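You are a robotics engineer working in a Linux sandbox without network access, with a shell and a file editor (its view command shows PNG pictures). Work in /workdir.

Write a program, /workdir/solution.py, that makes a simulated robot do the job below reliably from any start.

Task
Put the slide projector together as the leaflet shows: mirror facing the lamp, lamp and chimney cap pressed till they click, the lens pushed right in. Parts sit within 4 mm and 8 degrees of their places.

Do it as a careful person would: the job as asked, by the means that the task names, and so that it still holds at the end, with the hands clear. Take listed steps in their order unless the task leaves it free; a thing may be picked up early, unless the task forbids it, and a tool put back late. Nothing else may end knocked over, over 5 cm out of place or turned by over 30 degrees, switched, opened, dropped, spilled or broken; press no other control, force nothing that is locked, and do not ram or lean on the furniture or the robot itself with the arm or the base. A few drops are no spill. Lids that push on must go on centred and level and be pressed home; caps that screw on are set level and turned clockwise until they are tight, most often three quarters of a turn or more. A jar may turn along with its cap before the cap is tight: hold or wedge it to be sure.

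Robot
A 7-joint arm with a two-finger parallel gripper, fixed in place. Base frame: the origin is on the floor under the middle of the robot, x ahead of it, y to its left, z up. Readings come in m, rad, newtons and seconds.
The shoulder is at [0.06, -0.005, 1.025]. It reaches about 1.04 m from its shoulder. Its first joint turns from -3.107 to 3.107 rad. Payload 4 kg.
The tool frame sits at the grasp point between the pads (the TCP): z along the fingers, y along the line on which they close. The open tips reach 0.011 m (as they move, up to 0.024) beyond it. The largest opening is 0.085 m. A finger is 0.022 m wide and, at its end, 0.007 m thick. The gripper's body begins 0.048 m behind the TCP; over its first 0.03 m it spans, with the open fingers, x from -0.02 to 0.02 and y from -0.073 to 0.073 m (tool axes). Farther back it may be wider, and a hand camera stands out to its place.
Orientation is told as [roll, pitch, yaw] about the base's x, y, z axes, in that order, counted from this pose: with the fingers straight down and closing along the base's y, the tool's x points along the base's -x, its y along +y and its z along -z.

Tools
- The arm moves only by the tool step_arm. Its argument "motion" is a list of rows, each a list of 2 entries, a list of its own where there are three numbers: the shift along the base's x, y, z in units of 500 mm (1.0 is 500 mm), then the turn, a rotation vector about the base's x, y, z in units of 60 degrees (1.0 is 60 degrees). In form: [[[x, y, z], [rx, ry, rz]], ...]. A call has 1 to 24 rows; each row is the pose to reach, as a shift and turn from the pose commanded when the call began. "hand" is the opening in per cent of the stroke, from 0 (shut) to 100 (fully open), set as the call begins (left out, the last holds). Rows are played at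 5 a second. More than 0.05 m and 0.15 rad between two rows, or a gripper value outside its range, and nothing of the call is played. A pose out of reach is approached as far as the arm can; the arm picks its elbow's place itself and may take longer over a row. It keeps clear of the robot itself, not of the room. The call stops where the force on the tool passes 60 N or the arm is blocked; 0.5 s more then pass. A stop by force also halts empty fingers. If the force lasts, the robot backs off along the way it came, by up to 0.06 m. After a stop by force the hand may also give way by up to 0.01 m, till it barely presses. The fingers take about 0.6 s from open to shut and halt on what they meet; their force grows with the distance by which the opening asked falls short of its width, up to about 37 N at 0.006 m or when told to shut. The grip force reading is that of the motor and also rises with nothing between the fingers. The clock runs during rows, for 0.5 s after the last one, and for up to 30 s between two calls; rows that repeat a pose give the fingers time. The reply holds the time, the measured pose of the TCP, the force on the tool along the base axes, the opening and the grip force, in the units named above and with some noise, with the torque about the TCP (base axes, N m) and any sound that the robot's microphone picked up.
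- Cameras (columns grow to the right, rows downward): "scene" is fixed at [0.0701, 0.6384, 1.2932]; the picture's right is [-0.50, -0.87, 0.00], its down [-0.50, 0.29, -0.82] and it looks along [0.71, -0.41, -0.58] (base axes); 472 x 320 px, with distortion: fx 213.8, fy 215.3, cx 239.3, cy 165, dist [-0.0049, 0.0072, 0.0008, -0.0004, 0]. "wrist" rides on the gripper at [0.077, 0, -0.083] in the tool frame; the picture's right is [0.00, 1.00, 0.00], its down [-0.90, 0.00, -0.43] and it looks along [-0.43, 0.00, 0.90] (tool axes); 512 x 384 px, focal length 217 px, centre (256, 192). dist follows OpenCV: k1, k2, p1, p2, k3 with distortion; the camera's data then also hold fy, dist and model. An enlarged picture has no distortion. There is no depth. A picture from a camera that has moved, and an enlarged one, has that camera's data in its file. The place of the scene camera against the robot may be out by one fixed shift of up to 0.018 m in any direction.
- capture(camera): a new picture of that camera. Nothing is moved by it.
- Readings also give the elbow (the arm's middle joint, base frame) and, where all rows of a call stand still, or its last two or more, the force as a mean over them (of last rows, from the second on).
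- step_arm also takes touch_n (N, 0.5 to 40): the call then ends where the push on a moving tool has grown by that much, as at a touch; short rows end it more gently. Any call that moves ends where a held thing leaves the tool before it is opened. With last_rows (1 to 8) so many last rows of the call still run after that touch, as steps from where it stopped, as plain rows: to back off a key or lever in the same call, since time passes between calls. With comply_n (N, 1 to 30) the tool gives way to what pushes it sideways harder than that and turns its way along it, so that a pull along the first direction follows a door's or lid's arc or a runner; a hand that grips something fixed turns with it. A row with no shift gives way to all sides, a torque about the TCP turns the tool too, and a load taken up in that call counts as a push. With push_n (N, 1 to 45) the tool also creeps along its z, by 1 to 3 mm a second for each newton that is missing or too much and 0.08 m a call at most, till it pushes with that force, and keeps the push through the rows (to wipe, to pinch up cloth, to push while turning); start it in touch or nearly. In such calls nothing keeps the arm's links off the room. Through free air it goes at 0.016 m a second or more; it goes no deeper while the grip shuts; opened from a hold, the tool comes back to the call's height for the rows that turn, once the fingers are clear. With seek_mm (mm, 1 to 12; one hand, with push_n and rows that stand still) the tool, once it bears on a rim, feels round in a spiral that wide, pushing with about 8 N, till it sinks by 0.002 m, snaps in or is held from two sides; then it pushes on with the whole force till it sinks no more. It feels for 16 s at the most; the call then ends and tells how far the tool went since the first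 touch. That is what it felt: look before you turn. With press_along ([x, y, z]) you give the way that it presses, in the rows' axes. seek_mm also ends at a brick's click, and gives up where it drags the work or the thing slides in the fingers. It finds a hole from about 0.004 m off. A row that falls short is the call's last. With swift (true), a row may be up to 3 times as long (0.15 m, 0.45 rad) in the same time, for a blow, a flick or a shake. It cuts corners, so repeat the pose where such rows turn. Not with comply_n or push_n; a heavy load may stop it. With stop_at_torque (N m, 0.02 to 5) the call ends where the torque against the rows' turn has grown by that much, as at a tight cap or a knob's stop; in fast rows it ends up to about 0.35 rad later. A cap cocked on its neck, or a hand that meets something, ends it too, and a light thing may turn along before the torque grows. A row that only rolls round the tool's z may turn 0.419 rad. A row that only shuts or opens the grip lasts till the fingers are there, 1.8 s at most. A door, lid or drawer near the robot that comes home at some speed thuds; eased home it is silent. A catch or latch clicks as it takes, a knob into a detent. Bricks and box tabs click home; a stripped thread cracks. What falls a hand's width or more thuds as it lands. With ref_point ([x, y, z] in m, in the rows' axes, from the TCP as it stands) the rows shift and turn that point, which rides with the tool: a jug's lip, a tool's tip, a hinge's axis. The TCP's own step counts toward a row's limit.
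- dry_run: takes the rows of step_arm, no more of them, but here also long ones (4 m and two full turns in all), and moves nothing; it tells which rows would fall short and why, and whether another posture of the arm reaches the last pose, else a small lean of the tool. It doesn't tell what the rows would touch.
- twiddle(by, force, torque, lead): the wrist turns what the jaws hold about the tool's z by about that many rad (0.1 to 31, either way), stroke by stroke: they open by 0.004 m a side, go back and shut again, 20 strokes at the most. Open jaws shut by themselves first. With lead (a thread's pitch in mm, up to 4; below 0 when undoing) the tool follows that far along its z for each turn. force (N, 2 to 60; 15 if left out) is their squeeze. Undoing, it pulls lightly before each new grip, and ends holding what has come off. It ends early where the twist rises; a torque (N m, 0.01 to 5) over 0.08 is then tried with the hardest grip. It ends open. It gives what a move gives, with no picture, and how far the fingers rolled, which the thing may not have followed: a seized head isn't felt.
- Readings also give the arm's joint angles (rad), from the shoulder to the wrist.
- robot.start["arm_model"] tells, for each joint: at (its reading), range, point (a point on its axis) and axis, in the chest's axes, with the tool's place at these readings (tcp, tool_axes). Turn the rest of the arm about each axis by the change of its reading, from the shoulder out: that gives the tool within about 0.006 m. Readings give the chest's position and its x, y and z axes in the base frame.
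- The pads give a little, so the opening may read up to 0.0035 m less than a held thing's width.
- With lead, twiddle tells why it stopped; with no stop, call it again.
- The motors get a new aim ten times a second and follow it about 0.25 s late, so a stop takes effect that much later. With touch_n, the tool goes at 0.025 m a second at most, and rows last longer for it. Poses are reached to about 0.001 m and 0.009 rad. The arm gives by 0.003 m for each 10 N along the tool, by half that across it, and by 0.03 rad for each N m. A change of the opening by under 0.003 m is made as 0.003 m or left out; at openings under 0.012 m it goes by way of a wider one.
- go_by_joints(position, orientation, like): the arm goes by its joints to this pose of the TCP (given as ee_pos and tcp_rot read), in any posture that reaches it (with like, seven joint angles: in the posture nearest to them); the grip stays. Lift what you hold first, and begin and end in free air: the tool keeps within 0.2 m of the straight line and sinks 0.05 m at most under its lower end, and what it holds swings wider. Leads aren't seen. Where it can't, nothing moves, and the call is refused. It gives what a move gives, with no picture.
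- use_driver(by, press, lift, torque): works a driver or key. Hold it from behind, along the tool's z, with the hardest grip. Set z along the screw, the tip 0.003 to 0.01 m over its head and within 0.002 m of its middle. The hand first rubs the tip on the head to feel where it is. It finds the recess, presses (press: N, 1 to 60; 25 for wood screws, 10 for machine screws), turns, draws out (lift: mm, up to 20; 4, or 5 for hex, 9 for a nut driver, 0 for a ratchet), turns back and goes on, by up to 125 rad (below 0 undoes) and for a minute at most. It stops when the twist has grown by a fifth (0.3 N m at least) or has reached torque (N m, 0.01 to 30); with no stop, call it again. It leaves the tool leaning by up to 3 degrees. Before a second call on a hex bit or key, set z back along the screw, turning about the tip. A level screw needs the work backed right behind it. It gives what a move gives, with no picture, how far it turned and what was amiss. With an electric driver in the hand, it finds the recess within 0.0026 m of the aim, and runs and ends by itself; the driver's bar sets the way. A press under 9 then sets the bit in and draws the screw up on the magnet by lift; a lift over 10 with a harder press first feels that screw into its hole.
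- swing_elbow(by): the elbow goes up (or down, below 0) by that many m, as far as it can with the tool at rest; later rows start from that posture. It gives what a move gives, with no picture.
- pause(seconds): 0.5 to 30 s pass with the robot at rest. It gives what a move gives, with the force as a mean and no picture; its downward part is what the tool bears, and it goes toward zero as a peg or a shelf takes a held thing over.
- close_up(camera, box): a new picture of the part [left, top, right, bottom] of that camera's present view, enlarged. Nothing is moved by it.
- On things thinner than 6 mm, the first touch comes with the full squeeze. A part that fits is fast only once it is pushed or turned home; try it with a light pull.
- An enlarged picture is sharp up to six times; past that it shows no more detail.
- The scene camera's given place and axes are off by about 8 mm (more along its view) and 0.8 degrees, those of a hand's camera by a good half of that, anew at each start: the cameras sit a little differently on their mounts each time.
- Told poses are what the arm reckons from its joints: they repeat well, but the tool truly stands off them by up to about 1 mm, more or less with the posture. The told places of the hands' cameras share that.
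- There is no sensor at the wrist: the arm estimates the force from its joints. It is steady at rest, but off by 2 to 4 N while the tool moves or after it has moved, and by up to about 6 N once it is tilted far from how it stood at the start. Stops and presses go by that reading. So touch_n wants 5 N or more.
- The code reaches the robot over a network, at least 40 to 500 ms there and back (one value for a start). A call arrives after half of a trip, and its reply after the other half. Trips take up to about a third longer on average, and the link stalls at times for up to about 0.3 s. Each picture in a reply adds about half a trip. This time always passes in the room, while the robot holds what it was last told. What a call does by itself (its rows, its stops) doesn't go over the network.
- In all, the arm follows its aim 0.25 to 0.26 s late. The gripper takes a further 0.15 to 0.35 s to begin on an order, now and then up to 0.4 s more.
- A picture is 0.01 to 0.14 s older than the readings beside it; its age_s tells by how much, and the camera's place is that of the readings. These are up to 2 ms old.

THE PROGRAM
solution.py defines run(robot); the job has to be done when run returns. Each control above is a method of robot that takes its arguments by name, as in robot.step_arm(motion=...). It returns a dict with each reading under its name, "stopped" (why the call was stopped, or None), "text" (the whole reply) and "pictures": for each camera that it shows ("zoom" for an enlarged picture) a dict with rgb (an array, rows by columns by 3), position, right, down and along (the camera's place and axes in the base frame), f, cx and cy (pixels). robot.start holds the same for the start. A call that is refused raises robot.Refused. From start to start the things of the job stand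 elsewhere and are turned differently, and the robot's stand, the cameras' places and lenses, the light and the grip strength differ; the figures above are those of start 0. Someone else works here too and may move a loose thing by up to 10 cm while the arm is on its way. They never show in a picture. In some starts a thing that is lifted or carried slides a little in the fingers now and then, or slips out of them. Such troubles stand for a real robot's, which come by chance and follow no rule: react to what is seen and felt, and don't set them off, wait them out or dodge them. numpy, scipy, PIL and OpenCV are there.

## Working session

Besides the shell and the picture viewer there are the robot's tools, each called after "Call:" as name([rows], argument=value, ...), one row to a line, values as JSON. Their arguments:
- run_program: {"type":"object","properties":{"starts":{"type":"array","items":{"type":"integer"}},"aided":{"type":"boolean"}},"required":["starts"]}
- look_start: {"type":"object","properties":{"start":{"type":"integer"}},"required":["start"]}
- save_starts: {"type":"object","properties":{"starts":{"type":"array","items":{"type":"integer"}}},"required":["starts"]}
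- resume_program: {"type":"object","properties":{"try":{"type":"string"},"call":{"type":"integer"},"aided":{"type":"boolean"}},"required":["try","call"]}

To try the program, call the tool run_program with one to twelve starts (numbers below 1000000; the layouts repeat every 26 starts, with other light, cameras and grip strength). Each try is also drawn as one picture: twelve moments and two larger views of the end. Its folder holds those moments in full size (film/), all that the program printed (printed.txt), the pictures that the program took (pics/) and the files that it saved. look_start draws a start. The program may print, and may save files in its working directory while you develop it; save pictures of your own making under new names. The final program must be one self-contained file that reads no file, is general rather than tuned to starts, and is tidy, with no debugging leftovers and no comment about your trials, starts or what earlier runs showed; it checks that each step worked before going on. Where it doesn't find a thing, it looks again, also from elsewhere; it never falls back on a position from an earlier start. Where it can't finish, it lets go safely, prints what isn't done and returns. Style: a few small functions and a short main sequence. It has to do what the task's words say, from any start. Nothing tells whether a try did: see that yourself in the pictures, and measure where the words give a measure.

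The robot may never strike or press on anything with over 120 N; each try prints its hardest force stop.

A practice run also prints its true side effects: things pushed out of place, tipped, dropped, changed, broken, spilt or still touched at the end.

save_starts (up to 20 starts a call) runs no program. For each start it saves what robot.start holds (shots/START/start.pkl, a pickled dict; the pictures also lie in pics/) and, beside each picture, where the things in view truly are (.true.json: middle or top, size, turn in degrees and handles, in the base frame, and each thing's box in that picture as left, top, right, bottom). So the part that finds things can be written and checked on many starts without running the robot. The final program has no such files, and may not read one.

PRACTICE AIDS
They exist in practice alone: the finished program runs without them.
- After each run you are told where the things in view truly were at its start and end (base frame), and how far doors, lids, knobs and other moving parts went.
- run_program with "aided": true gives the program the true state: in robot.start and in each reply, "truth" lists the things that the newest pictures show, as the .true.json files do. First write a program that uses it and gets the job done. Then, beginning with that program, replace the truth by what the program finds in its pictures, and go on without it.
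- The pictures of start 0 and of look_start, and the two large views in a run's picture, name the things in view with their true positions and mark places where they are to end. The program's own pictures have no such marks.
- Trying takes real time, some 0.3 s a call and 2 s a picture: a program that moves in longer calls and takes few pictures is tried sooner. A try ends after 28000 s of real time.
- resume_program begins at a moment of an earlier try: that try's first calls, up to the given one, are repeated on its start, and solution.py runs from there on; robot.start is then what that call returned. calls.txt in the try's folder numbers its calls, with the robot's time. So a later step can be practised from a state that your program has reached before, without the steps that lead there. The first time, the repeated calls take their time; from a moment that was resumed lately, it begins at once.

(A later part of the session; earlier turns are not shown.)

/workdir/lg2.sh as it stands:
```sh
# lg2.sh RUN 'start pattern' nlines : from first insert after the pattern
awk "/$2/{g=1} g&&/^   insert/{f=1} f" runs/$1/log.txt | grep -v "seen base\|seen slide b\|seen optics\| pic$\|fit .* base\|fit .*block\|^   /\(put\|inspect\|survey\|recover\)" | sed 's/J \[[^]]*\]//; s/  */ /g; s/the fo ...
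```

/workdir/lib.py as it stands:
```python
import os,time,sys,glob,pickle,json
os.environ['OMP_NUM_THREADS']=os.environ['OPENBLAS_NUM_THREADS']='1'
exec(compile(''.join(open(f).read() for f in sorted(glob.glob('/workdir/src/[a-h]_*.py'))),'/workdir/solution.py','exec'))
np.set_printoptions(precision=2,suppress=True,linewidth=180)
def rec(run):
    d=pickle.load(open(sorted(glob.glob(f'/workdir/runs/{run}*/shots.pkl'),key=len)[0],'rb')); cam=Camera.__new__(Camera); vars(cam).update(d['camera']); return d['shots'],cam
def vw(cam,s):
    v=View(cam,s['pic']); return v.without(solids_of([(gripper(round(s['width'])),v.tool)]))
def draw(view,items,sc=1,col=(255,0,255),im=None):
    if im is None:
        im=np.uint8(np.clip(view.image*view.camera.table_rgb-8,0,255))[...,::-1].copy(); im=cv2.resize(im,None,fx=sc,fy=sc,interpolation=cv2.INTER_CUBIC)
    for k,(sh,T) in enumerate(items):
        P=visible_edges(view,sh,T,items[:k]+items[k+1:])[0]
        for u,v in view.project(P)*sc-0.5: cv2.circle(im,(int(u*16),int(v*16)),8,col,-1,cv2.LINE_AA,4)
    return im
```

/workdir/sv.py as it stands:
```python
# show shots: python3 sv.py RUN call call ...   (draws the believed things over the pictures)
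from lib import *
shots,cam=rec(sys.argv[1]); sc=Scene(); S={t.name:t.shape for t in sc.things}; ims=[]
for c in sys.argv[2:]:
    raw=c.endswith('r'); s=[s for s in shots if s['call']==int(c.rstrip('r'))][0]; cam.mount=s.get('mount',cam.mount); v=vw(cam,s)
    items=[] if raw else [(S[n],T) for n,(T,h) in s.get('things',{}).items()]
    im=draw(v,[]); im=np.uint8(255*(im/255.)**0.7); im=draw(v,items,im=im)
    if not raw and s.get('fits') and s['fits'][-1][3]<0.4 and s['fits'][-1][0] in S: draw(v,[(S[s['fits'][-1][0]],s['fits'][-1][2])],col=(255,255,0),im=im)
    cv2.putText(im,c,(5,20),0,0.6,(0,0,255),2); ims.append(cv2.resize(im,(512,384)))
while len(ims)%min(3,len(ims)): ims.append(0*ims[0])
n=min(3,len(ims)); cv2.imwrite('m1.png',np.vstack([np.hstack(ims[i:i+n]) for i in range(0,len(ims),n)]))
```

Call:
run_program(starts=[105,110,86,87,88,95,96,97,126,127,108,91], aided=true)

```text
start 105: the program did not end by itself; ended at 580 s after 235 calls; force stops 0; side effects: none; picture: runs/040_start105/film.png
truly, at the start (base frame, m): projector base middle [0.676, 0.098, 0.782], turned 21.0 degrees; lamp mirror middle [0.496, 0.372, 0.779], turned -88.0 degrees; condenser lens middle [0.494, 0.41, 0.779], turned -88.0 degrees; heat filter middle [0.498, 0.296, 0.779], turned -88.0 degrees; condenser lens middle [0.497, 0.334, 0.779], turned -88.0 degrees; lamp hood middle [0.837, 0.453, 0.785], turned -104.0 degrees; slide carrier middle [0.612, -0.06, 0.773], turned -68.0 degrees; mountain slide middle [0.639, -0.098, 0.769], turned -68.0 degrees; mountain slide middle [0.653, -0.133, 0.769], turned -68.0 degrees; projection lens middle [0.674, -0.187, 0.781], turned -68.0 degrees; projector lamp middle [0.64, 0.228, 0.752], turned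 83.0 degrees; chimney cap middle [0.814, -0.126, 0.751], turned 76.0 degrees; slide block middle [0.65, -0.125, 0.754], turned -68.0 degrees; optics block middle [0.497, 0.338, 0.75], turned -88.0 degrees
truly, at the end (base frame, m): projector base middle [0.676, 0.098, 0.782], turned 21.0 degrees; lamp mirror middle [0.583, 0.061, 0.784], turned 21.0 degrees; condenser lens middle [0.648, 0.086, 0.784], turned 21.0 degrees; heat filter middle [0.676, 0.097, 0.784], turned 21.0 degrees; condenser lens middle [0.701, 0.107, 0.784], turned 21.0 degrees; lamp hood middle [0.853, 0.553, 0.78], turned -84.0 degrees; slide carrier middle [0.612, -0.06, 0.773], turned -68.0 degrees; mountain slide middle [0.639, -0.098, 0.769], turned -68.0 degrees; mountain slide middle [0.653, -0.133, 0.769], turned -68.0 degrees; projection lens middle [0.674, -0.187, 0.781], turned -68.0 degrees; projector lamp middle [0.614, 0.074, 0.784], turned 80.0 degrees; chimney cap middle [0.814, -0.126, 0.751], turned 76.0 degrees; optics block middle [0.497, 0.338, 0.75], turned -88.0 degrees

start 110: the program ran to its end; ended at 807 s after 341 calls; force stops 0; side effects: none; picture: runs/040_start110/film.png
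truly, at the start (base frame, m): projector base middle [0.613, 0.039, 0.782], turned 123.0 degrees; lamp mirror middle [0.452, 0.335, 0.779], turned -100.0 degrees; condenser lens middle [0.458, 0.372, 0.779], turned -100.0 degrees; heat filter middle [0.438, 0.26, 0.779], turned -100.0 degrees; condenser lens middle [0.445, 0.297, 0.779], turned -100.0 degrees; lamp hood middle [0.85, 0.333, 0.785], turned -126.0 degrees; slide carrier middle [0.468, -0.208, 0.773], turned -85.0 degrees; mountain slide middle [0.483, -0.252, 0.769], turned -85.0 degrees; mountain slide middle [0.487, -0.29, 0.769], turned -85.0 degrees; projection lens middle [0.492, -0.347, 0.781], turned -85.0 degrees; projector lamp middle [0.617, 0.276, 0.753], turned 153.0 degrees; chimney cap middle [0.619, -0.253, 0.751], turned 138.0 degrees; slide block middle [0.486, -0.282, 0.754], turned -85.0 degrees
truly, at the end (base frame, m): projector base middle [0.612, 0.039, 0.782], turned 123.0 degrees; lamp hood middle [0.632, 0.009, 0.809], turned 123.0 degrees; slide carrier middle [0.603, 0.111, 0.777], turned 123.0 degrees; mountain slide middle [0.577, 0.095, 0.794], turned 123.0 degrees; mountain slide middle [0.629, 0.128, 0.794], turned 123.0 degrees; projection lens middle [0.55, 0.134, 0.793], turned 123.0 degrees; chimney cap middle [0.648, -0.016, 0.858], turned 148.0 degrees; optics block middle [0.445, 0.301, 0.75], turned -100.0 degrees; projector leaflet middle [0.85, -0.069, 0.873], turned -92.0 degrees

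start 86: the program ran to its end; ended at 637 s after 265 calls; force stops 0; side effects: none; picture: runs/040_start86/film.png
truly, at the start (base frame, m): projector base middle [0.713, 0.076, 0.782], turned -98.0 degrees; lamp mirror middle [0.571, 0.328, 0.779], turned -91.0 degrees; condenser lens middle [0.571, 0.366, 0.779], turned -91.0 degrees; heat filter middle [0.57, 0.252, 0.779], turned -91.0 degrees; condenser lens middle [0.57, 0.29, 0.779], turned -91.0 degrees; lamp hood middle [0.803, 0.343, 0.785], turned 52.0 degrees; slide carrier middle [0.579, -0.311, 0.773], turned -74.0 degrees; mountain slide middle [0.602, -0.352, 0.769], turned -74.0 degrees; mountain slide middle [0.613, -0.388, 0.769], turned -74.0 degrees; projection lens middle [0.629, -0.443, 0.781], turned -74.0 degrees; projector lamp middle [0.578, -0.017, 0.753], turned 134.0 degrees; chimney cap middle [0.741, -0.147, 0.751], turned -141.0 degrees; slide block middle [0.61, -0.38, 0.754], turned -74.0 degrees
truly, at the end (base frame, m): projector base middle [0.713, 0.076, 0.782], turned -98.0 degrees; lamp hood middle [0.719, 0.113, 0.809], turned -98.0 degrees; slide carrier middle [0.674, 0.015, 0.777], turned -98.0 degrees; mountain slide middle [0.705, 0.01, 0.794], turned -98.0 degrees; mountain slide middle [0.643, 0.019, 0.794], turned -98.0 degrees; projection lens middle [0.697, -0.037, 0.793], turned -98.0 degrees; chimney cap middle [0.723, 0.142, 0.858], turned -9.0 degrees; optics block middle [0.571, 0.294, 0.75], turned -91.0 degrees

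start 87: the program ran to its end; ended at 619 s after 270 calls; force stops 0; side effects: none; picture: runs/040_start87/film.png
truly, at the start (base frame, m): projector base middle [0.685, 0.089, 0.782], turned -166.0 degrees; lamp mirror middle [0.639, 0.383, 0.779], turned -113.0 degrees; condenser lens middle [0.654, 0.418, 0.779], turned -113.0 degrees; heat filter middle [0.609, 0.313, 0.779], turned -113.0 degrees; condenser lens middle [0.624, 0.348, 0.779], turned -113.0 degrees; lamp hood middle [0.828, 0.483, 0.785], turned -149.0 degrees; slide carrier middle [0.593, -0.118, 0.773], turned -78.0 degrees; mountain slide middle [0.613, -0.16, 0.769], turned -78.0 degrees; mountain slide middle [0.621, -0.197, 0.769], turned -78.0 degrees; projection lens middle [0.633, -0.254, 0.781], turned -78.0 degrees; projector lamp middle [0.51, 0.41, 0.752], turned 175.0 degrees; chimney cap middle [0.793, -0.038, 0.751], turned 103.0 degrees; optics block middle [0.626, 0.352, 0.75], turned -113.0 degrees
truly, at the end (base frame, m): projector base middle [0.685, 0.089, 0.782], turned -166.0 degrees; condenser lens middle [0.66, 0.083, 0.784], turned -166.0 degrees; lamp hood middle [0.721, 0.098, 0.809], turned -166.0 degrees; slide carrier middle [0.614, 0.104, 0.777], turned -166.0 degrees; mountain slide middle [0.621, 0.074, 0.794], turned -166.0 degrees; mountain slide middle [0.607, 0.134, 0.794], turned -166.0 degrees; projection lens middle [0.574, 0.062, 0.793], turned -166.0 degrees; chimney cap middle [0.75, 0.105, 0.858], turned 141.0 degrees; slide block middle [0.619, -0.188, 0.754], turned -78.0 degrees

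start 88: the program ran to its end; ended at 673 s after 299 calls; force stops 0; side effects: none; picture: runs/040_start88/film.png
truly, at the start (base frame, m): projector base middle [0.529, 0.168, 0.782], turned -107.0 degrees; lamp mirror middle [0.564, 0.51, 0.779], turned -89.0 degrees; condenser lens middle [0.563, 0.548, 0.779], turned -89.0 degrees; heat filter middle [0.565, 0.434, 0.779], turned -89.0 degrees; condenser lens middle [0.565, 0.472, 0.779], turned -89.0 degrees; lamp hood middle [0.804, 0.48, 0.785], turned -4.0 degrees; slide carrier middle [0.619, -0.066, 0.773], turned -54.0 degrees; mountain slide middle [0.655, -0.096, 0.769], turned -54.0 degrees; mountain slide middle [0.677, -0.126, 0.769], turned -54.0 degrees; projection lens middle [0.711, -0.173, 0.781], turned -54.0 degrees; projector lamp middle [0.497, 0.372, 0.753], turned -14.0 degrees; chimney cap middle [0.687, 0.132, 0.751], turned 100.0 degrees; slide block middle [0.672, -0.119, 0.754], turned -54.0 degrees
truly, at the end (base frame, m): projector base middle [0.529, 0.168, 0.782], turned -107.0 degrees; lamp hood middle [0.54, 0.204, 0.809], turned -107.0 degrees; slide carrier middle [0.479, 0.114, 0.777], turned -107.0 degrees; mountain slide middle [0.509, 0.106, 0.794], turned -107.0 degrees; mountain slide middle [0.449, 0.124, 0.794], turned -107.0 degrees; projection lens middle [0.495, 0.059, 0.793], turned -107.0 degrees; chimney cap middle [0.549, 0.232, 0.858], turned -30.0 degrees

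start 95: the program ran to its end; ended at 681 s after 275 calls; force stops 0; side effects: none; picture: runs/040_start95/film.png
truly, at the start (base frame, m): projector base middle [0.668, 0.073, 0.782], turned -13.0 degrees; lamp mirror middle [0.563, 0.426, 0.779], turned -89.0 degrees; condenser lens middle [0.562, 0.464, 0.779], turned -89.0 degrees; heat filter middle [0.564, 0.35, 0.779], turned -89.0 degrees; condenser lens middle [0.563, 0.388, 0.779], turned -89.0 degrees; lamp hood middle [0.829, 0.434, 0.785], turned 62.0 degrees; slide carrier middle [0.494, -0.097, 0.773], turned -94.0 degrees; mountain slide middle [0.502, -0.143, 0.769], turned -94.0 degrees; mountain slide middle [0.5, -0.181, 0.769], turned -94.0 degrees; projection lens middle [0.496, -0.238, 0.781], turned -94.0 degrees; projector lamp middle [0.474, 0.257, 0.753], turned -25.0 degrees; chimney cap middle [0.689, -0.089, 0.751], turned -100.0 degrees; optics block middle [0.563, 0.392, 0.75], turned -89.0 degrees; slide block middle [0.5, -0.172, 0.754], turned -94.0 degrees
truly, at the end (base frame, m): projector base middle [0.668, 0.073, 0.782], turned -13.0 degrees; lamp hood middle [0.633, 0.08, 0.809], turned -13.0 degrees; slide carrier middle [0.726, 0.027, 0.777], turned -13.0 degrees; mountain slide middle [0.733, 0.058, 0.794], turned -13.0 degrees; mountain slide middle [0.719, -0.003, 0.794], turned -13.0 degrees; projection lens middle [0.78, 0.048, 0.793], turned -13.0 degrees; chimney cap middle [0.604, 0.087, 0.858], turned 77.0 degrees; slide block middle [0.5, -0.173, 0.754], turned -94.0 degrees

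start 96: the program ran to its end; ended at 679 s after 303 calls; force stops 0; side effects: none; picture: runs/040_start96/film.png
truly, at the start (base frame, m): projector base middle [0.624, 0.086, 0.782], turned 128.0 degrees; lamp mirror middle [0.661, 0.393, 0.779], turned -84.0 degrees; condenser lens middle [0.657, 0.43, 0.779], turned -84.0 degrees; heat filter middle [0.669, 0.317, 0.779], turned -84.0 degrees; condenser lens middle [0.665, 0.355, 0.779], turned -84.0 degrees; lamp hood middle [0.953, 0.366, 0.785], turned -22.0 degrees; slide carrier middle [0.569, -0.112, 0.773], turned -93.0 degrees; mountain slide middle [0.578, -0.158, 0.769], turned -93.0 degrees; mountain slide middle [0.576, -0.196, 0.769], turned -93.0 degrees; projection lens middle [0.573, -0.253, 0.781], turned -93.0 degrees; projector lamp middle [0.564, 0.275, 0.753], turned -48.0 degrees; chimney cap middle [0.799, 0.053, 0.751], turned 170.0 degrees; optics block middle [0.665, 0.359, 0.75], turned -84.0 degrees
truly, at the end (base frame, m): projector base middle [0.624, 0.086, 0.782], turned 128.0 degrees; lamp hood middle [0.647, 0.056, 0.809], turned 128.0 degrees; slide carrier middle [0.608, 0.156, 0.777], turned 128.0 degrees; mountain slide middle [0.583, 0.137, 0.794], turned 128.0 degrees; mountain slide middle [0.632, 0.175, 0.794], turned 128.0 degrees; projection lens middle [0.553, 0.176, 0.793], turned 128.0 degrees; chimney cap middle [0.665, 0.033, 0.858], turned -51.0 degrees; slide block middle [0.576, -0.187, 0.754], turned -93.0 degrees

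start 97: the program ran to its end; ended at 630 s after 300 calls; force stops 0; side effects: none; picture: runs/040_start97/film.png
truly, at the start (base frame, m): projector base middle [0.674, 0.064, 0.782], turned -61.0 degrees; lamp mirror middle [0.534, 0.36, 0.779], turned -92.0 degrees; condenser lens middle [0.535, 0.398, 0.779], turned -92.0 degrees; heat filter middle [0.532, 0.285, 0.779], turned -92.0 degrees; condenser lens middle [0.533, 0.322, 0.779], turned -92.0 degrees; lamp hood middle [0.883, 0.31, 0.785], turned 172.0 degrees; slide carrier middle [0.593, -0.169, 0.773], turned -69.0 degrees; mountain slide middle [0.62, -0.207, 0.769], turned -69.0 degrees; mountain slide middle [0.633, -0.243, 0.769], turned -69.0 degrees; projection lens middle [0.654, -0.297, 0.781], turned -69.0 degrees; projector lamp middle [0.703, 0.283, 0.752], turned -157.0 degrees; chimney cap middle [0.826, -0.119, 0.751], turned 95.0 degrees; slide block middle [0.63, -0.235, 0.754], turned -69.0 degrees
truly, at the end (base frame, m): projector base middle [0.674, 0.065, 0.782], turned -61.0 degrees; lamp hood middle [0.657, 0.097, 0.809], turned -62.0 degrees; slide carrier middle [0.679, -0.008, 0.777], turned -61.0 degrees; mountain slide middle [0.706, 0.007, 0.794], turned -61.0 degrees; mountain slide middle [0.651, -0.023, 0.794], turned -61.0 degrees; projection lens middle [0.729, -0.035, 0.793], turned -61.0 degrees; chimney cap middle [0.643, 0.123, 0.858], turned 44.0 degrees; optics block middle [0.533, 0.326, 0.75], turned -92.0 degrees

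start 126: the program ran to its end; ended at 719 s after 312 calls; force stops 0; side effects: none; picture: runs/040_start126/film.png
truly, at the start (base frame, m): projector base middle [0.705, 0.034, 0.782], turned 12.0 degrees; lamp mirror middle [0.652, 0.371, 0.779], turned -69.0 degrees; condenser lens middle [0.639, 0.406, 0.779], turned -69.0 degrees; heat filter middle [0.679, 0.3, 0.779], turned -69.0 degrees; condenser lens middle [0.666, 0.335, 0.779], turned -69.0 degrees; lamp hood middle [0.843, 0.287, 0.785], turned -134.0 degrees; slide carrier middle [0.647, -0.19, 0.773], turned -81.0 degrees; mountain slide middle [0.665, -0.233, 0.769], turned -81.0 degrees; mountain slide middle [0.67, -0.271, 0.769], turned -81.0 degrees; projection lens middle [0.679, -0.327, 0.781], turned -81.0 degrees; projector lamp middle [0.712, 0.146, 0.753], turned -103.0 degrees; chimney cap middle [0.793, -0.163, 0.751], turned 170.0 degrees
truly, at the end (base frame, m): projector base middle [0.664, 0.029, 0.782], turned 13.0 degrees; lamp hood middle [0.629, 0.022, 0.809], turned 13.0 degrees; slide carrier middle [0.736, 0.013, 0.777], turned 13.0 degrees; mountain slide middle [0.728, 0.043, 0.794], turned 13.0 degrees; mountain slide middle [0.742, -0.017, 0.794], turned 13.0 degrees; projection lens middle [0.775, 0.055, 0.793], turned 13.0 degrees; chimney cap middle [0.6, 0.015, 0.858], turned 3.0 degrees

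start 127: the program ran to its end; ended at 1160 s after 489 calls; force stops 0; side effects: sp carrier on the floor; sp slide0 on the floor; sp slide1 on the floor; picture: runs/040_start127/film.png
truly, at the start (base frame, m): projector base middle [0.793, 0.04, 0.782], turned 161.0 degrees; lamp mirror middle [0.665, 0.285, 0.779], turned -90.0 degrees; condenser lens middle [0.666, 0.323, 0.779], turned -90.0 degrees; heat filter middle [0.665, 0.209, 0.779], turned -90.0 degrees; condenser lens middle [0.665, 0.247, 0.779], turned -90.0 degrees; lamp hood middle [0.736, 0.449, 0.785], turned 140.0 degrees; slide carrier middle [0.727, -0.267, 0.773], turned -125.0 degrees; mountain slide middle [0.71, -0.31, 0.769], turned -125.0 degrees; mountain slide middle [0.688, -0.341, 0.769], turned -125.0 degrees; projection lens middle [0.655, -0.388, 0.781], turned -125.0 degrees; projector lamp middle [0.569, 0.238, 0.752], turned -91.0 degrees; chimney cap middle [0.749, -0.171, 0.751], turned 13.0 degrees; optics block middle [0.665, 0.251, 0.75], turned -90.0 degrees
truly, at the end (base frame, m): projector base middle [0.793, 0.04, 0.782], turned 161.0 degrees; condenser lens middle [0.768, 0.047, 0.784], turned 161.0 degrees; lamp hood middle [0.828, 0.027, 0.809], turned 161.0 degrees; slide carrier middle [0.658, -0.281, 0.006], turned 49.0 degrees; mountain slide middle [0.664, -0.324, 0.005], turned 53.0 degrees; mountain slide middle [0.623, -0.276, 0.005], turned 49.0 degrees; projection lens middle [0.655, -0.389, 0.781], turned -125.0 degrees; chimney cap middle [0.856, 0.018, 0.858], turned 61.0 degrees; optics block middle [0.664, 0.251, 0.75], turned -91.0 degrees

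start 108: the program ran to its end; ended at 668 s after 272 calls; force stops 0; side effects: none; picture: runs/040_start108/film.png
truly, at the start (base frame, m): projector base middle [0.529, 0.025, 0.782], turned 150.0 degrees; lamp mirror middle [0.513, 0.425, 0.779], turned -124.0 degrees; condenser lens middle [0.534, 0.457, 0.779], turned -124.0 degrees; heat filter middle [0.47, 0.362, 0.779], turned -124.0 degrees; condenser lens middle [0.492, 0.394, 0.779], turned -124.0 degrees; lamp hood middle [0.646, 0.315, 0.785], turned 86.0 degrees; slide carrier middle [0.536, -0.204, 0.773], turned -119.0 degrees; mountain slide middle [0.523, -0.25, 0.769], turned -119.0 degrees; mountain slide middle [0.505, -0.283, 0.769], turned -119.0 degrees; projection lens middle [0.477, -0.333, 0.781], turned -119.0 degrees; projector lamp middle [0.488, 0.226, 0.752], turned 112.0 degrees; chimney cap middle [0.726, -0.048, 0.751], turned 163.0 degrees; optics block middle [0.494, 0.397, 0.75], turned -124.0 degrees; projector leaflet middle [0.919, 0.206, 0.873], turned -93.0 degrees
truly, at the end (base frame, m): projector base middle [0.529, 0.025, 0.782], turned 150.0 degrees; heat filter middle [0.532, 0.025, 0.784], turned 150.0 degrees; condenser lens middle [0.507, 0.039, 0.783], turned 150.0 degrees; lamp hood middle [0.561, 0.007, 0.809], turned 150.0 degrees; slide carrier middle [0.488, 0.086, 0.777], turned 149.0 degrees; mountain slide middle [0.473, 0.06, 0.794], turned 149.0 degrees; mountain slide middle [0.504, 0.112, 0.794], turned 149.0 degrees; projection lens middle [0.43, 0.083, 0.793], turned 150.0 degrees; chimney cap middle [0.587, -0.008, 0.858], turned -52.0 degrees; slide block middle [0.509, -0.275, 0.754], turned -119.0 degrees

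start 91: the program ran to its end; ended at 581 s after 252 calls; force stops 0; side effects: none; picture: runs/040_start91/film.png
truly, at the start (base frame, m): projector base middle [0.585, 0.061, 0.782], turned -92.0 degrees; lamp mirror middle [0.462, 0.38, 0.779], turned -88.0 degrees; condenser lens middle [0.461, 0.418, 0.779], turned -88.0 degrees; heat filter middle [0.465, 0.304, 0.779], turned -88.0 degrees; condenser lens middle [0.464, 0.342, 0.779], turned -88.0 degrees; lamp hood middle [0.763, 0.326, 0.785], turned -112.0 degrees; slide carrier middle [0.507, -0.249, 0.773], turned -84.0 degrees; mountain slide middle [0.523, -0.293, 0.769], turned -84.0 degrees; mountain slide middle [0.527, -0.331, 0.769], turned -84.0 degrees; projection lens middle [0.533, -0.388, 0.781], turned -84.0 degrees; projector lamp middle [0.617, 0.228, 0.753], turned -83.0 degrees; chimney cap middle [0.51, -0.132, 0.751], turned 87.0 degrees; slide block middle [0.526, -0.322, 0.754], turned -84.0 degrees
truly, at the end (base frame, m): projector base middle [0.585, 0.061, 0.782], turned -92.0 degrees; heat filter middle [0.585, 0.063, 0.784], turned -92.0 degrees; condenser lens middle [0.584, 0.035, 0.784], turned -92.0 degrees; lamp hood middle [0.586, 0.098, 0.809], turned -92.0 degrees; slide carrier middle [0.551, -0.004, 0.777], turned -92.0 degrees; mountain slide middle [0.582, -0.004, 0.794], turned -92.0 degrees; mountain slide middle [0.52, -0.002, 0.794], turned -92.0 degrees; projection lens middle [0.581, -0.053, 0.793], turned -92.0 degrees; chimney cap middle [0.587, 0.127, 0.858], turned -22.0 degrees; projector leaflet middle [0.864, -0.02, 0.873], turned -91.0 degrees; optics block middle [0.464, 0.346, 0.75], turned -88.0 degrees
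```

```bash
cd /workdir; python3 cm.py 040 | sed 's/ lamp\.[0-9]*([^)]*)//g' | cut -c1-900; cat runs/040_start105/printed.txt | tail -5; ls runs/040_start105; tail -3 runs/040_start105/calls.txt
```

```text
## start105 lamp: 12* heat filt: 112 hood: PLAN> hood.31(9,2°)<slid[36.0,-0.3,37.1]err[-27.6,2.1,-43.5]> !!row 3: touch!! hood: PLAN- PLAN- !!the hood cannot be brought home from where it!! hood: hood.67(20,0°) hood.66(20,0°) !!the hood lies the other way round!! hood: PLAN- PLAN- !!the hood cannot be brought home from where it!! hood: hood.70(20,0°) hood.70(20,0°) !!the hood lies the other way round!! hood: PLAN- PLAN- !!the hood cannot be brought home from where it!!
## start108 lamp: 1* mirr: 1S rear cond: 123 fron cond: 123 heat filt: 123 chim cap: 112* firs slid: 1 firs.42(6,2°) seco slid: 1 lens:  END 979s
## start110 lamp: 123* rear cond: 12 fron cond: 123 heat filt: 123 hood: 1 chim cap: 12* slid carr: 11 slid.55(1,4°)[2.3,0.7,5.0] firs slid: !!row 3: touch!! firs slid: PLAN> 1 !!row 3: touch!! firs slid: 1S seco slid: 1S1 lens:  END 1184s
## start126 lamp: PLAN>  12* heat filt: 12 hood: PLAN>  12 chim cap: 12* slid carr: PLAN- |draw_ 1 lens: PLAN- |draw_  END 1178s
## start127 lamp: 1S123*[0.6,-4.1,1.0] mirr:<slid[1.6,-0.5,0.5]err[-3.0,0.4,2.0]> heat filt: !!row 5: the held thing left the tool!! heat filt: heat.58(23,1°)<slid[-5.2,1.1,22.3]err[-0.6,-0.1,1.3]> heat.54(24,2°)<slid[-4.8,0.1,22.9]err[-1.3,1.0,1.2]> 1[1.6,1.2,2.2] f:hood-.00 hood: PLAN>  1 chim cap: 12* firs slid: !!row 7: the held thing left the tool!! firs slid: PLAN- PLAN> !!row 3: the held thing left the tool!! firs slid: PLAN- PLAN>  PLAN-  firs.74(17,3°) seco slid: 1 base.27(0,0°) slid.12(0,0°) seco.26(0,1°) seco.23(0,0°) lens: !!row 3: touch!!*thud f:slidcarr-.03 !!the slide carrier is not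 in sight!! f:slidcarr-.02 !!the slide carrier is not in sight!! f:slidcarr-.04 !!the slide carrier is not in sight!! f:slidcarr-.03 !!the slide carrier is not in sight!! f:slidcarr-.09 !!the slide carrier is not in sight!! f:slidcarr-.03 !!the slide carrier is not in sight!! f:slidcarr-.02 !!th
## start86 lamp: 1* heat filt: 1 hood: PLAN> <slid[-3.6,-0.0,-0.2]err[2.3,-0.2,0.7]> chim cap: 12* seco slid: 1 lens: [2.0,0.5,2.0] END 940s
## start87 lamp: 123* mirr:<slid[-0.1,0.7,-1.1]err[-1.3,-0.3,3.2]><slid[0.6,1.0,-0.4]err[-2.2,-0.7,2.8]> [0.5,-1.7,0.2] rear cond: rear.52(8,0°)<slid[-2.9,0.4,6.2]err[-1.1,-0.2,1.9]> rear.51(9,0°)<slid[-2.8,1.0,6.2]err[-1.4,-0.8,2.7]> heat filt: 11 f:hood-.00 hood: PLAN> hood.55(7,4°)<slid[1.3,0.9,7.1]err[-0.3,-0.6,-2.7]> hood.56(8,5°)<slid[1.4,1.7,6.6]err[-0.6,-1.3,-1.5]>  hood.50(13,1°)<slid[-3.2,0.5,12.0]err[0.0,-0.3,0.9]> hood.50(13,1°)<slid[-3.5,0.7,12.6]err[0.3,-0.6,0.4]> 12 chim cap: 12* firs slid: 1S lens:  END 963s
## start88 lamp: !!the lamp lies the other way round!! lamp:<slid[1.2,0.3,-0.3]err[-0.1,-0.0,3.7]><slid[0.8,0.6,-0.3]err[0.4,-0.2,3.7]> 1S12*[0.4,-5.0,0.9] rear cond:<slid[0.1,1.0,-1.0]err[-0.5,-0.9,2.6]> heat filt: heat.61(5,0°)<slid[-0.9,1.0,4.6]err[0.3,-0.9,0.2]> heat.63(5,0°)<slid[-1.1,0.4,4.7]err[0.5,-0.2,0.3]> 1 hood: 12 chim cap: 12* firs slid: 1S lens: !!row 5: the held thing left the tool!! lens:  END 1025s
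## start91 lamp: 12* heat filt: 112[0.8,1.7,0.9] hood:<slid[-3.4,0.0,3.7]err[0.8,0.2,-0.6]><slid[-2.4,-0.0,4.1]err[-0.1,0.3,-1.3]> 12 chim cap: 12* slid carr: 11 lens:  END 882s
## start95 lamp: 123*[0.3,-2.9,0.2] mirr: 1 heat filt: 1 f:hood-.00 hood: PLAN> chim cap: 12* slid carr: 1 firs slid: 1S lens: 1 END 1009s
## start96 lamp: PLAN>  hood.58(4,0°) 12*[0.5,-4.0,0.4] heat filt: 123 heat.70(6,0°) hood: PLAN> chim.54(5,0°) chim cap: chim.70(5,0°) 12* slid carr: 1 firs slid:<slid[0.5,0.5,0.2]err[1.1,-0.3,-2.6]> 1S lens:  END 1031s
## start97 lamp: 12* heat filt: 12 chim cap: 123* slid carr: 11 slid.54(5,10°) !!the slide carrier sits askew!! slid carr: 1 lens:  END 997s
calls.txt
film
film.png
log.txt
pics
printed.txt
solution.py
233 574.9 s capture
234 578.9 s step_arm
235 579.2 s capture
```

View /workdir/runs/040_start127/film.png

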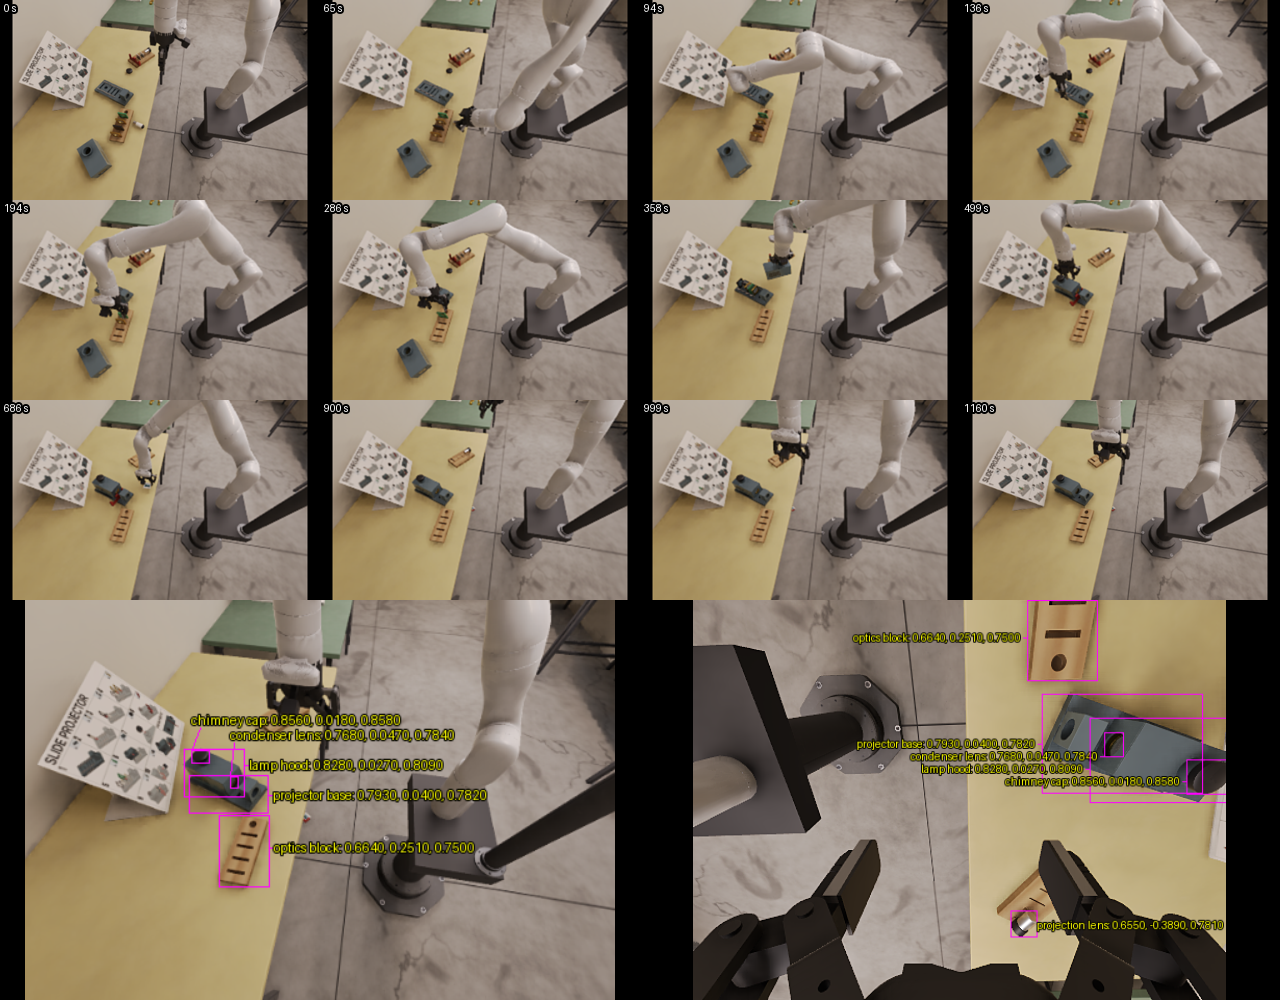

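```bash
cd /workdir && awk '/== second slide/{g=1} g' runs/040_start127/log.txt | sed 's/J \[[^]]*\]//; s/  */ /g; s/the force on the tool changed.*//' | grep -v "seen slide b\|fit .*block" | cut -c1-170 | head -64
```

```text
== second slide (1099s real)
 plan second slide True (49.6, 1.0, array([-0.3, 0. , -1. ]), 'slide carrier', np.float64(1.66)) 0.1s
 pick
 #338 738.7s 18 [ 684.8 -343.7 912.4] [ 5. 16. -125.] F [ 2.2 -0.4 -0.8] w 63.7 
 #339 pic
 fit 0.53 [ 0. -0. 0. 0. 0. -0.] 74 second slide
 seen second slide err [ 0. -0.3 -0.2] yaw -0.5 tilt 0.0/0 0.1s
 #340 740.7s 2 hand=74.6 [ 684.9 -343.5 912.6] [ 5. 16. -125.] F [ 2.1 -0.2 -1.1] w 63.7 
 #341 744.8s 4 touch_n=14 [ 686.4 -343.3 827.9] [ 0. 15. -126.] F [ 0.3 -0.9 1.4] w 63.7 
 #342 pic
 fit 0.62 [-0. 0. 0. 0. -0. -0.] 74 second slide
 seen second slide err [ 0.2 -0.3 -0.2] yaw -0.4 tilt 0.0/0 0.1s
 #343 747.5s 3 touch_n=10 [ 686.1 -344.2 798.3] [ 0. 15. -126.] F [ 1.3 -0.3 0. ] w 63.7 
 #344 749.6s 2 hand=0.0 [ 686.1 -344.3 798.7] [ 0. 15. -126.] F [ 1.3 -0.2 0.1] w 50.0 
 #345 751.1s 5 [ 686.2 -343.7 823.3] [ 0. 15. -126.] F [ 2.1 -1.4 -3.6] w 50.0 
 /pick 
 put
 #346 755.5s 18 [745.8 122.5 943.9] [ 0. 16. 161.] F [-0.9 -0.8 -1.3] w 50.0 
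 #347 756.9s swing_elbow by=0.2 [746.1 121.9 944.6] [ 0. 16. 161.] F [ 0.6 0. -2.1] w 50.0 out of reach, approached as far as the arm can: row 1
 #348 pic
 fit 0.48 [-0.1 -0.1 -0. -0. -0. -0. ] 750 base
 seen base err [-0.5 -0.5 0.3] yaw 0.2 tilt 0.2/0 0.8s
 seen optics block err [-0.3 -0.1 -0.3] yaw 0.4 tilt 0.1/0 0.2s
 fit 0.48 [ 0. -0. -0. -0. -0. 0.] 750 base
 seen base err [-0.5 -0.5 0.3] yaw 0.2 tilt 0.2/0 0.8s
 fit 0.43 [ 0.1 -0.1 -0. 0.1 0.2 0.2] 238 slide carrier
 seen slide carrier err [-0.4 -0.4 -0.1] yaw 0.4 tilt 0.2/0 0.3s
 fit 0.55 [ 0.5 0.3 1.1 -0.1 0.3 -0.4] 73 second slide
 hold second slide slid [ 1.1 -0.2 0.1] err [-0.8 0.4 0.9] -1.1] yaw 0.7 tilt 0.9/1
 #349 763.1s 3 touch_n=14 [745.5 121.7 871. ] [ 0. 15. 161.] F [-0.6 -0.3 0.2] w 50.0 
 #350 pic
 fit 0.53 [ 1.3 0. -0.2 0.1 0.1 -0.1] 144 second slide
 hold second slide slid [ 0.9 -0.4 0.7] err [ 0.3 0.4 -0.9] 1. ] yaw 0.2 tilt 0.1/0
 fit 0.41 [-0.2 -0.6 0. 0. 0. -0.1] 502 base
 seen base err [-0.7 -1.1 0.3] yaw 0.0 tilt 0.2/0 0.5s
 fit 0.43 [ 0. 0.1 -0. 0. 0.2 0.1] 250 slide carrier
 seen slide carrier err [-0.4 -0.7 -0.1] yaw 0.3 tilt 0.3/0 0.3s
 #351 765.5s 2 touch_n=8 [745. 121.7 864.5] [ 0. 15. 161.] F [ 0.7 -0.7 0.6] w 50.0 
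 insert
 #352 766.9s 2 touch_n=7 [745.7 121.3 860.6] [ 0. 15. 161.] F [ 1.3 -1. 0.2] w 50.0 stopped in row 1: 
 #353 769.0s 8 push_n=10 [745.1 121.1 829. ] [ 0. 15. 161.] F [0.9 1. 1.7] w 50.0 
 /insert [0.5 4.7 0.2]
 #354 770.4s 2 hand=63.3 [745.5 122.8 829.9] [ 0. 15. 161.] F [1. 3.2 2. ] w 56.5 
 #355 772.0s 5 [745.9 121.1 868.9] [ 0. 15. 161.] F [ 1.3 0.1 -1.8] w 56.5 
 /put 
 inspect
 #356 pic
 fit 0.27 [ 0.1 0.3 -0. -0. -0. 0.2] 552 base
 seen base err [-0.5 -0.8 0.3] yaw 0.2 tilt 0.2/0 0.7s
 fit 0.12 [-0. -0.1 0. 0.1 0.1 -0.2] 288 slide carrier
 seen slide carrier err [ -0.4 1.2 -39.1] yaw -0.6 tilt 0.2/4 0.4s
 fit 0.26 [ 0.3 -0. -0.5 0.2 1.4 0.5] 58 second slide
 fit 0.23 [ 0. 0.1 -0.1 0. 0.1 0.4] 62 second slide
 seen second slide err [ 1.5 2.5 -41.7] yaw 0.8 tilt 1.6/2 0.3s
 /inspect 
 INSTALLED second slide [ 0.9 -0.5 1.5] False
== lens (1150s real)
 plan lens True (39.5, 0.24000000000000005, array([ 1. , 0.3, -0. ]), 'base', np.float64(0.64)) 0.3s
 pick
 #357 778.3s 18 [ 632. -401.9 916.5] [-15. 0. 55.] F [ 0.2 -1.7 -1.4] w 56.2 
 #358 779.7s swing_elbow by=0.2 [ 632.5 -401.7 917.3] [-15. 0. 55.] F [ 2.3 0. -2.4] w 56.2 out of reach, approached as far as the arm can: row 1
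 #359 pic
 fit 0.37 [-0.1 -0.1 -0. 0.1 -0.1 0. ] 143 lens
 seen lens err [-0.6 0.7 -0.5] yaw 162.4 tilt 90.1/0 0.2s
```

```bash
cd /workdir && awk '/== hood/{g=1} g' runs/040_start105/log.txt | sed 's/J \[[^]]*\]//; s/  */ /g; s/the force on the tool changed.*//' | grep -v "seen slide b\|fit .*block\|seen optics" | cut -c1-170 | head -44; tail -5 runs/040_start105/log.txt | cut -c1-170; grep "real)\|plan hood" runs/040_start105/log.txt | tail -14 | cut -c1-120
```

```text
== hood (505s real)
 plan hood True (40, 2.2, array([-0.6, 0.3, -0.7]), 'table', np.float64(3.74)) 2.1s
 pick
 #121 306.6s 12 [816.6 461.9 869.6] [ -0. 45. -133.] F [ 0.9 1.2 -0.6] w 63.9 
 #122 pic
 fit 0.53 [ 0.8 0.4 0. 0. -0. -0.5] 226 hood
 seen hood err [-0.2 -0.1 -0.3] yaw 0.4 tilt 0.1/0 0.2s
 fit 0.54 [ 0. 0. 0. 0. -0. 0.] 226 hood
 seen hood err [-0.2 -0. -0.3] yaw 0.4 tilt 0.1/0 0.2s
 #123 309.2s 2 hand=63.3 [816.5 461.6 869.9] [ 0. 45. -133.] F [ 1.1 1.3 -0.6] w 54.1 
 #124 311.1s 2 touch_n=14 [834.5 472.1 863.3] [ -0. 45. -134.] F [0.9 0.5 0.2] w 54.1 
 #125 pic
 fit 0.46 [ 0.1 0.1 0. -0. 0. -0.1] 167 hood
 seen hood err [-0.1 0.1 -0.3] yaw 0.3 tilt 0.1/0 0.2s
 #126 314.1s 3 touch_n=10 [834.9 472.5 832.6] [ -0. 45. -134.] F [ 2.3 -0.5 -0.5] w 54.1 
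 #127 316.2s 2 hand=0.0 [834.8 472.6 833.4] [ -0. 45. -133.] F [ 2. -0.4 1. ] w 42.1 
 #128 318.1s 5 [835.1 472.8 857. ] [ -0. 45. -134.] F [ 1.6 0.2 -3.1] w 42.1 
 /pick 
 put
 #129 322.4s 15 [441.6 208.4 955.7] [ 0. 0. -141.] F [-1. 0.3 0.5] w 42.1 
 #130 326.1s 14 [ 408.8 -148.5 956.5] [ 0. 0. 107.] F [-0.3 0. -2. ] w 42.1 
 #131 329.7s 14 [ 550.2 -441.9 935.2] [ 0. 45. 60.] F [-2.4 -1.8 -2.7] w 42.1 
 #132 331.6s swing_elbow by=0.2 [ 550. -442.1 935.7] [ 0. 45. 60.] F [-0.7 -1.8 -2.7] w 42.1 out of reach, approached as far as the arm can: row 1
 #133 pic
 fit 0.31 [ 8.7 3. -6.1 -2.1 0.6 -0.1] 157 hood
 hold hood slid [36. -0.3 37.1] err [-27.6 2.1 -43.5] 5] yaw -35.2 tilt 1.7/73
 #134 336.1s 4 touch_n=14 [ 554.6 -440.9 884.1] [-2. 45. 59.] F [-1.3 -2.1 -3.5] w 42.1 stopped in row 3: 
 !! TROUBLE the arm stopped: stopped in row 3: 
 PRINT Trouble: the arm stopped: stopped in row 3: 
 recover
 #135 337.3s 2 hand=0.0 [ 554.8 -441.1 885. ] [-3. 45. 59.] F [-1.3 -2. -3.4] w 42.1 
 #136 338.9s 4 [ 554.5 -440.7 966.7] [-3. 45. 59.] F [-0.7 -1.3 -2.5] w 42.1 
 #137 341.1s 7 [ 396. -298.9 1076.5] [ 0. 0. 61.] F [-0.1 0.7 -2.9] w 42.1 
 survey
 #138 345.8s go_by_joints [ 482. -247.6 1125.9] [ 0. 20. 149.] F [-0.8 0. -4.4] w 42.1 
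 #139 347.0s 2 [ 483. -248.6 1125.8] [ -0. 20. 150.] F [-2.3 -1.6 -2.9] w 42.1 
 #140 pic
 #141 349.4s 5 [ 620. -174.1 1138.6] [ 0. 32. 163.] F [-0.2 -2. -3.8] w 42.1 
 #142 pic
 #143 352.9s 10 [ 619.3 173.1 1138.8] [ -0. 32. -163.] F [ 1.2 0.3 -2.1] w 42.1 
 #144 pic
 #145 355.1s 5 [ 482.4 246.9 1126.1] [ 0. 20. -149.] F [ 1.4 1.2 -0.6] w 42.1 
 #146 pic
 /survey 
  #231 pic
  #232 574.5s 11 [796.9 502.9 897.9] [   0.   40. -146.] F [ 0.3 -0.2 -1.1] w 85.1 J [ 0.5  1.2 -0.3  0.6  0.4  0.7 -0.2]
  #233 pic
  #234 578.9s 11 [797.3 502.8 899. ] [ 40.   7. -63.] F [ 1.7 -0.3 -1. ] w 85.1 J [ 0.5  1.2 -0.6  0.6  0.7  0.7  1.1]
  #235 pic
   plan hood True (40, 2.2, array([-0.6,  0.3, -0.7]), 'table', np.float64(3.74)) 2.1s
== hood  (577s real)
   plan hood True None 0.2s
   plan hood False None 0.3s
== hood  (655s real)
   plan hood True (40, 0.5, array([-0. , -0.3, -1. ]), 'base', np.float64(3.32)) 0.1s
== hood  (701s real)
   plan hood True None 0.2s
   plan hood False None 0.4s
== hood  (781s real)
   plan hood True (40, 0.78, array([-0. , -0.3, -1. ]), 'base', np.float64(3.38)) 0.0s
== hood  (820s real)
   plan hood True None 0.2s
   plan hood False None 0.4s
```

```bash
cd /workdir && ls -l --time-style=full-iso runs/040_start105 runs/040_start110 | cut -c20-; ls -l --time-style=full-iso runs/040_start105/pics | tail -3| cut -c20-; cat runs/040_start105/printed.txt; free -m; awk '/== hood/{g=1} g' runs/040_start105/log.txt | grep "find\|TROUBLE" | grep -v "block\|leaflet\|base\|cap" | cut -c1-150
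```

```text
agent    4788 1970-01-01 00:00:00.000000000 +0000 calls.txt
agent    4096 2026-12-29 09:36:39.655511025 +0000 film
agent 1131130 1970-01-01 00:00:00.000000000 +0000 film.png
agent   40664 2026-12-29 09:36:11.299510148 +0000 log.txt
agent    4096 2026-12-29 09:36:11.277237308 +0000 pics
agent       0 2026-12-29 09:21:50.083483521 +0000 printed.txt
agent   88005 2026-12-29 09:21:49.756235547 +0000 solution.py



agent     7030 1970-01-01 00:00:00.000000000 +0000 calls.txt
agent     4096 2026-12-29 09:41:51.639520671 +0000 film
agent  1252501 1970-01-01 00:00:00.000000000 +0000 film.png
agent    68876 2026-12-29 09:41:34.771520150 +0000 log.txt
agent    12288 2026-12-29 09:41:24.027887048 +0000 pics
agent        0 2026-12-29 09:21:50.067483520 +0000 printed.txt
agent 56104408 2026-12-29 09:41:34.807520151 +0000 shots.pkl
agent    88005 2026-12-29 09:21:49.755486848 +0000 solution.py
agent 252361 1970-01-01 00:00:00.000000000 +0000 271_wrist.png
agent    198 1970-01-01 00:00:00.000000000 +0000 273_wrist.json
agent 246227 1970-01-01 00:00:00.000000000 +0000 273_wrist.png
               total        used        free      shared  buff/cache   available
Mem:            3984         338        3578          13         305        3646
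Swap:              0           0           0
  !! TROUBLE the arm stopped: stopped in row 3: the force on the tool changed by as much as was asked; the commanded pose now lies on the row's line, 
  !! TROUBLE the hood cannot be brought home from where it is
    find hood 1 True 0.53 level err [-0.5 -0.8 -0.2] yaw -0.2 tilt 90.0/90 15.3s
  !! TROUBLE the hood lies the other way round
    find hood 0 True 0.48 level err [19.1  0.7 -0.3] yaw -0.1 tilt 90.0/90 0.3s
  !! TROUBLE the hood cannot be brought home from where it is
    find hood 1 True 0.51 level err [-0.5 -0.6 -0.3] yaw -0.3 tilt 89.9/90 15.0s
  !! TROUBLE the hood lies the other way round
    find hood 0 True 0.50 level err [19.1  1.  -0.3] yaw -0.0 tilt 90.1/90 0.2s
  !! TROUBLE the hood cannot be brought home from where it is
```

View /workdir/runs/040_start105/film.png

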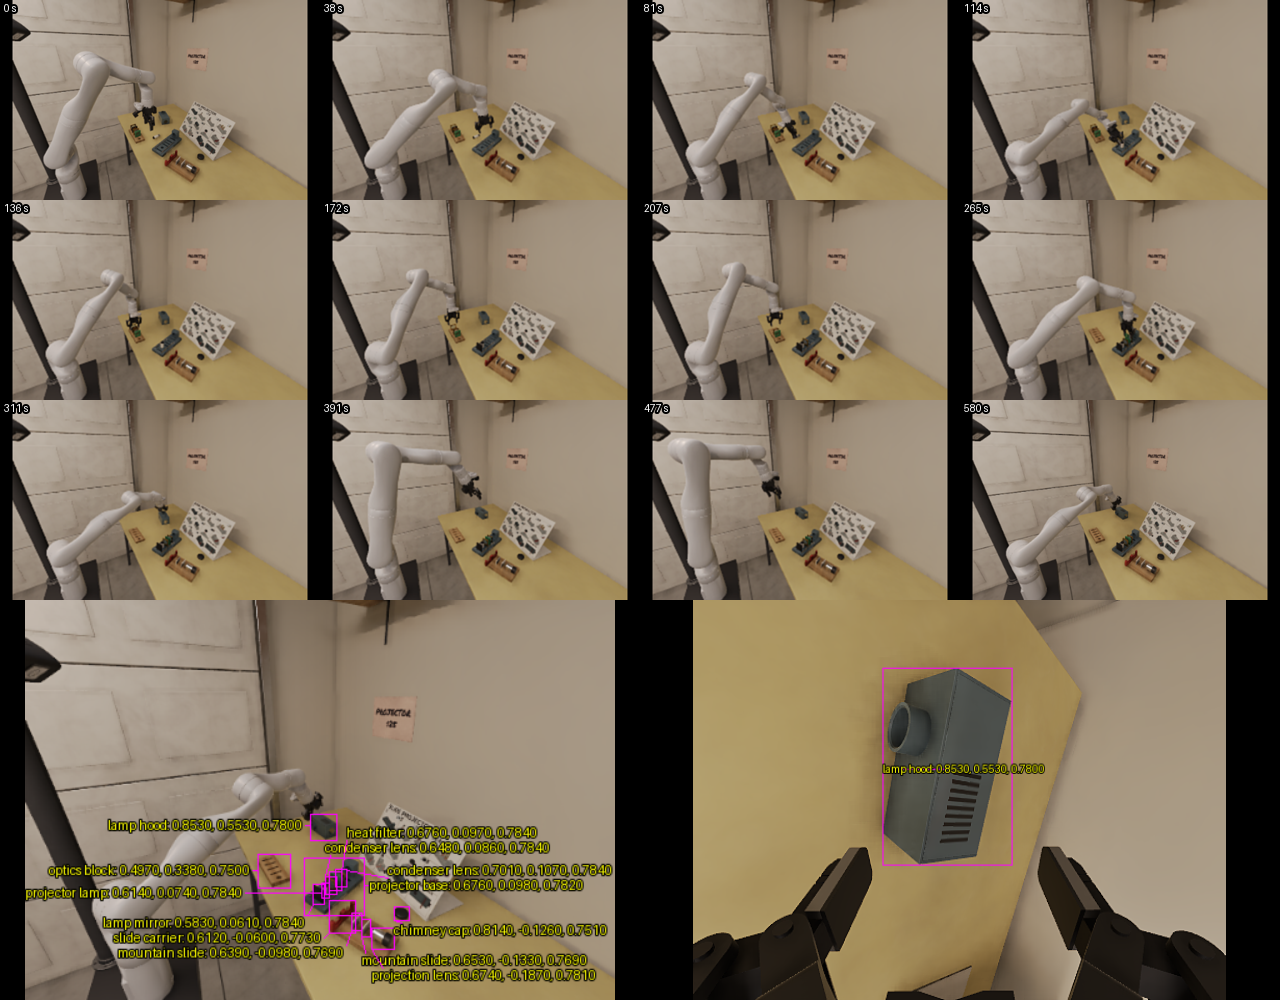

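```bash
cd /workdir && cat lib.py | sed -n 5,40p; for r in 040_start110 040_start97 040_start91; do awk '/== slide carrier/{g=1} g' runs/$r/log.txt | sed '/^   insert/q' | grep "hold\|seen base" | tail -2; done; awk '/== slide carrier/{g=1} g' runs/040_start110/log.txt | sed '/== first/q' | grep "carrier\| pic" | tail -12; python3 sv.py 040_start110 210 212 214 216
```

```text
def rec(run):
    d=pickle.load(open(sorted(glob.glob(f'/workdir/runs/{run}*/shots.pkl'),key=len)[0],'rb')); cam=Camera.__new__(Camera); vars(cam).update(d['camera']); return d['shots'],cam
def vw(cam,s):
    v=View(cam,s['pic']); return v.without(solids_of([(gripper(round(s['width'])),v.tool)]))
def draw(view,items,sc=1,col=(255,0,255),im=None):
    if im is None:
        im=np.uint8(np.clip(view.image*view.camera.table_rgb-8,0,255))[...,::-1].copy(); im=cv2.resize(im,None,fx=sc,fy=sc,interpolation=cv2.INTER_CUBIC)
    for k,(sh,T) in enumerate(items):
        P=visible_edges(view,sh,T,items[:k]+items[k+1:])[0]
        for u,v in view.project(P)*sc-0.5: cv2.circle(im,(int(u*16),int(v*16)),8,col,-1,cv2.LINE_AA,4)
    return im
    hold slide carrier slid [ 0.  -0.1 -1.4] err [-0.3 -0.3  0.6] -0.6] yaw 0.2 tilt 0.3/1
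    seen base err [-1.8 -1.   0.3] yaw -0.0 tilt 0.2/0 0.3s
    hold slide carrier slid [-1.3  1.  -0.4] err [ 1.7 -1.5 -0.3] 0.3] yaw -0.7 tilt 0.5/0
    seen base err [ 1.  -1.4  0.3] yaw -0.7 tilt 0.1/0 0.3s
    hold slide carrier slid [ 0.1  0.5 -0.3] err [ 0.  -0.2  0.2] -0.2] yaw 0.2 tilt 0.3/0
    seen base err [ 0.3 -0.   0.6] yaw 0.0 tilt 0.1/0 0.4s
      fit 0.64 [-0.3 -0.5 -0.8  0.2  0.   0. ] 100 slide carrier
    hold slide carrier slid [ 0.  -0.1 -1.4] err [-0.3 -0.3  0.6] -0.6] yaw 0.2 tilt 0.3/1
  #210 pic
      fit 0.55 [-0.1 -0.2  0.9 -2.7  4.2  0.2] 153 slide carrier
      fit 0.52 [-0.  -0.1  2.1 -1.3  2.2  0.2] 149 slide carrier
    seen slide carrier err [-0.5  0.  -4.7] yaw 0.2 tilt 5.2/12 0.5s
  INSTALLED slide carrier [2.3 0.7 5. ] False
  #212 pic
  #214 pic
  #216 pic
      fit 0.39 [ 0.1 -0.2 -0.5 -0.2  0.2  0.1] 385 slide carrier
    seen slide carrier err [-1.5 -0.2 -6.1] yaw 0.0 tilt 0.5/12 0.5s
```

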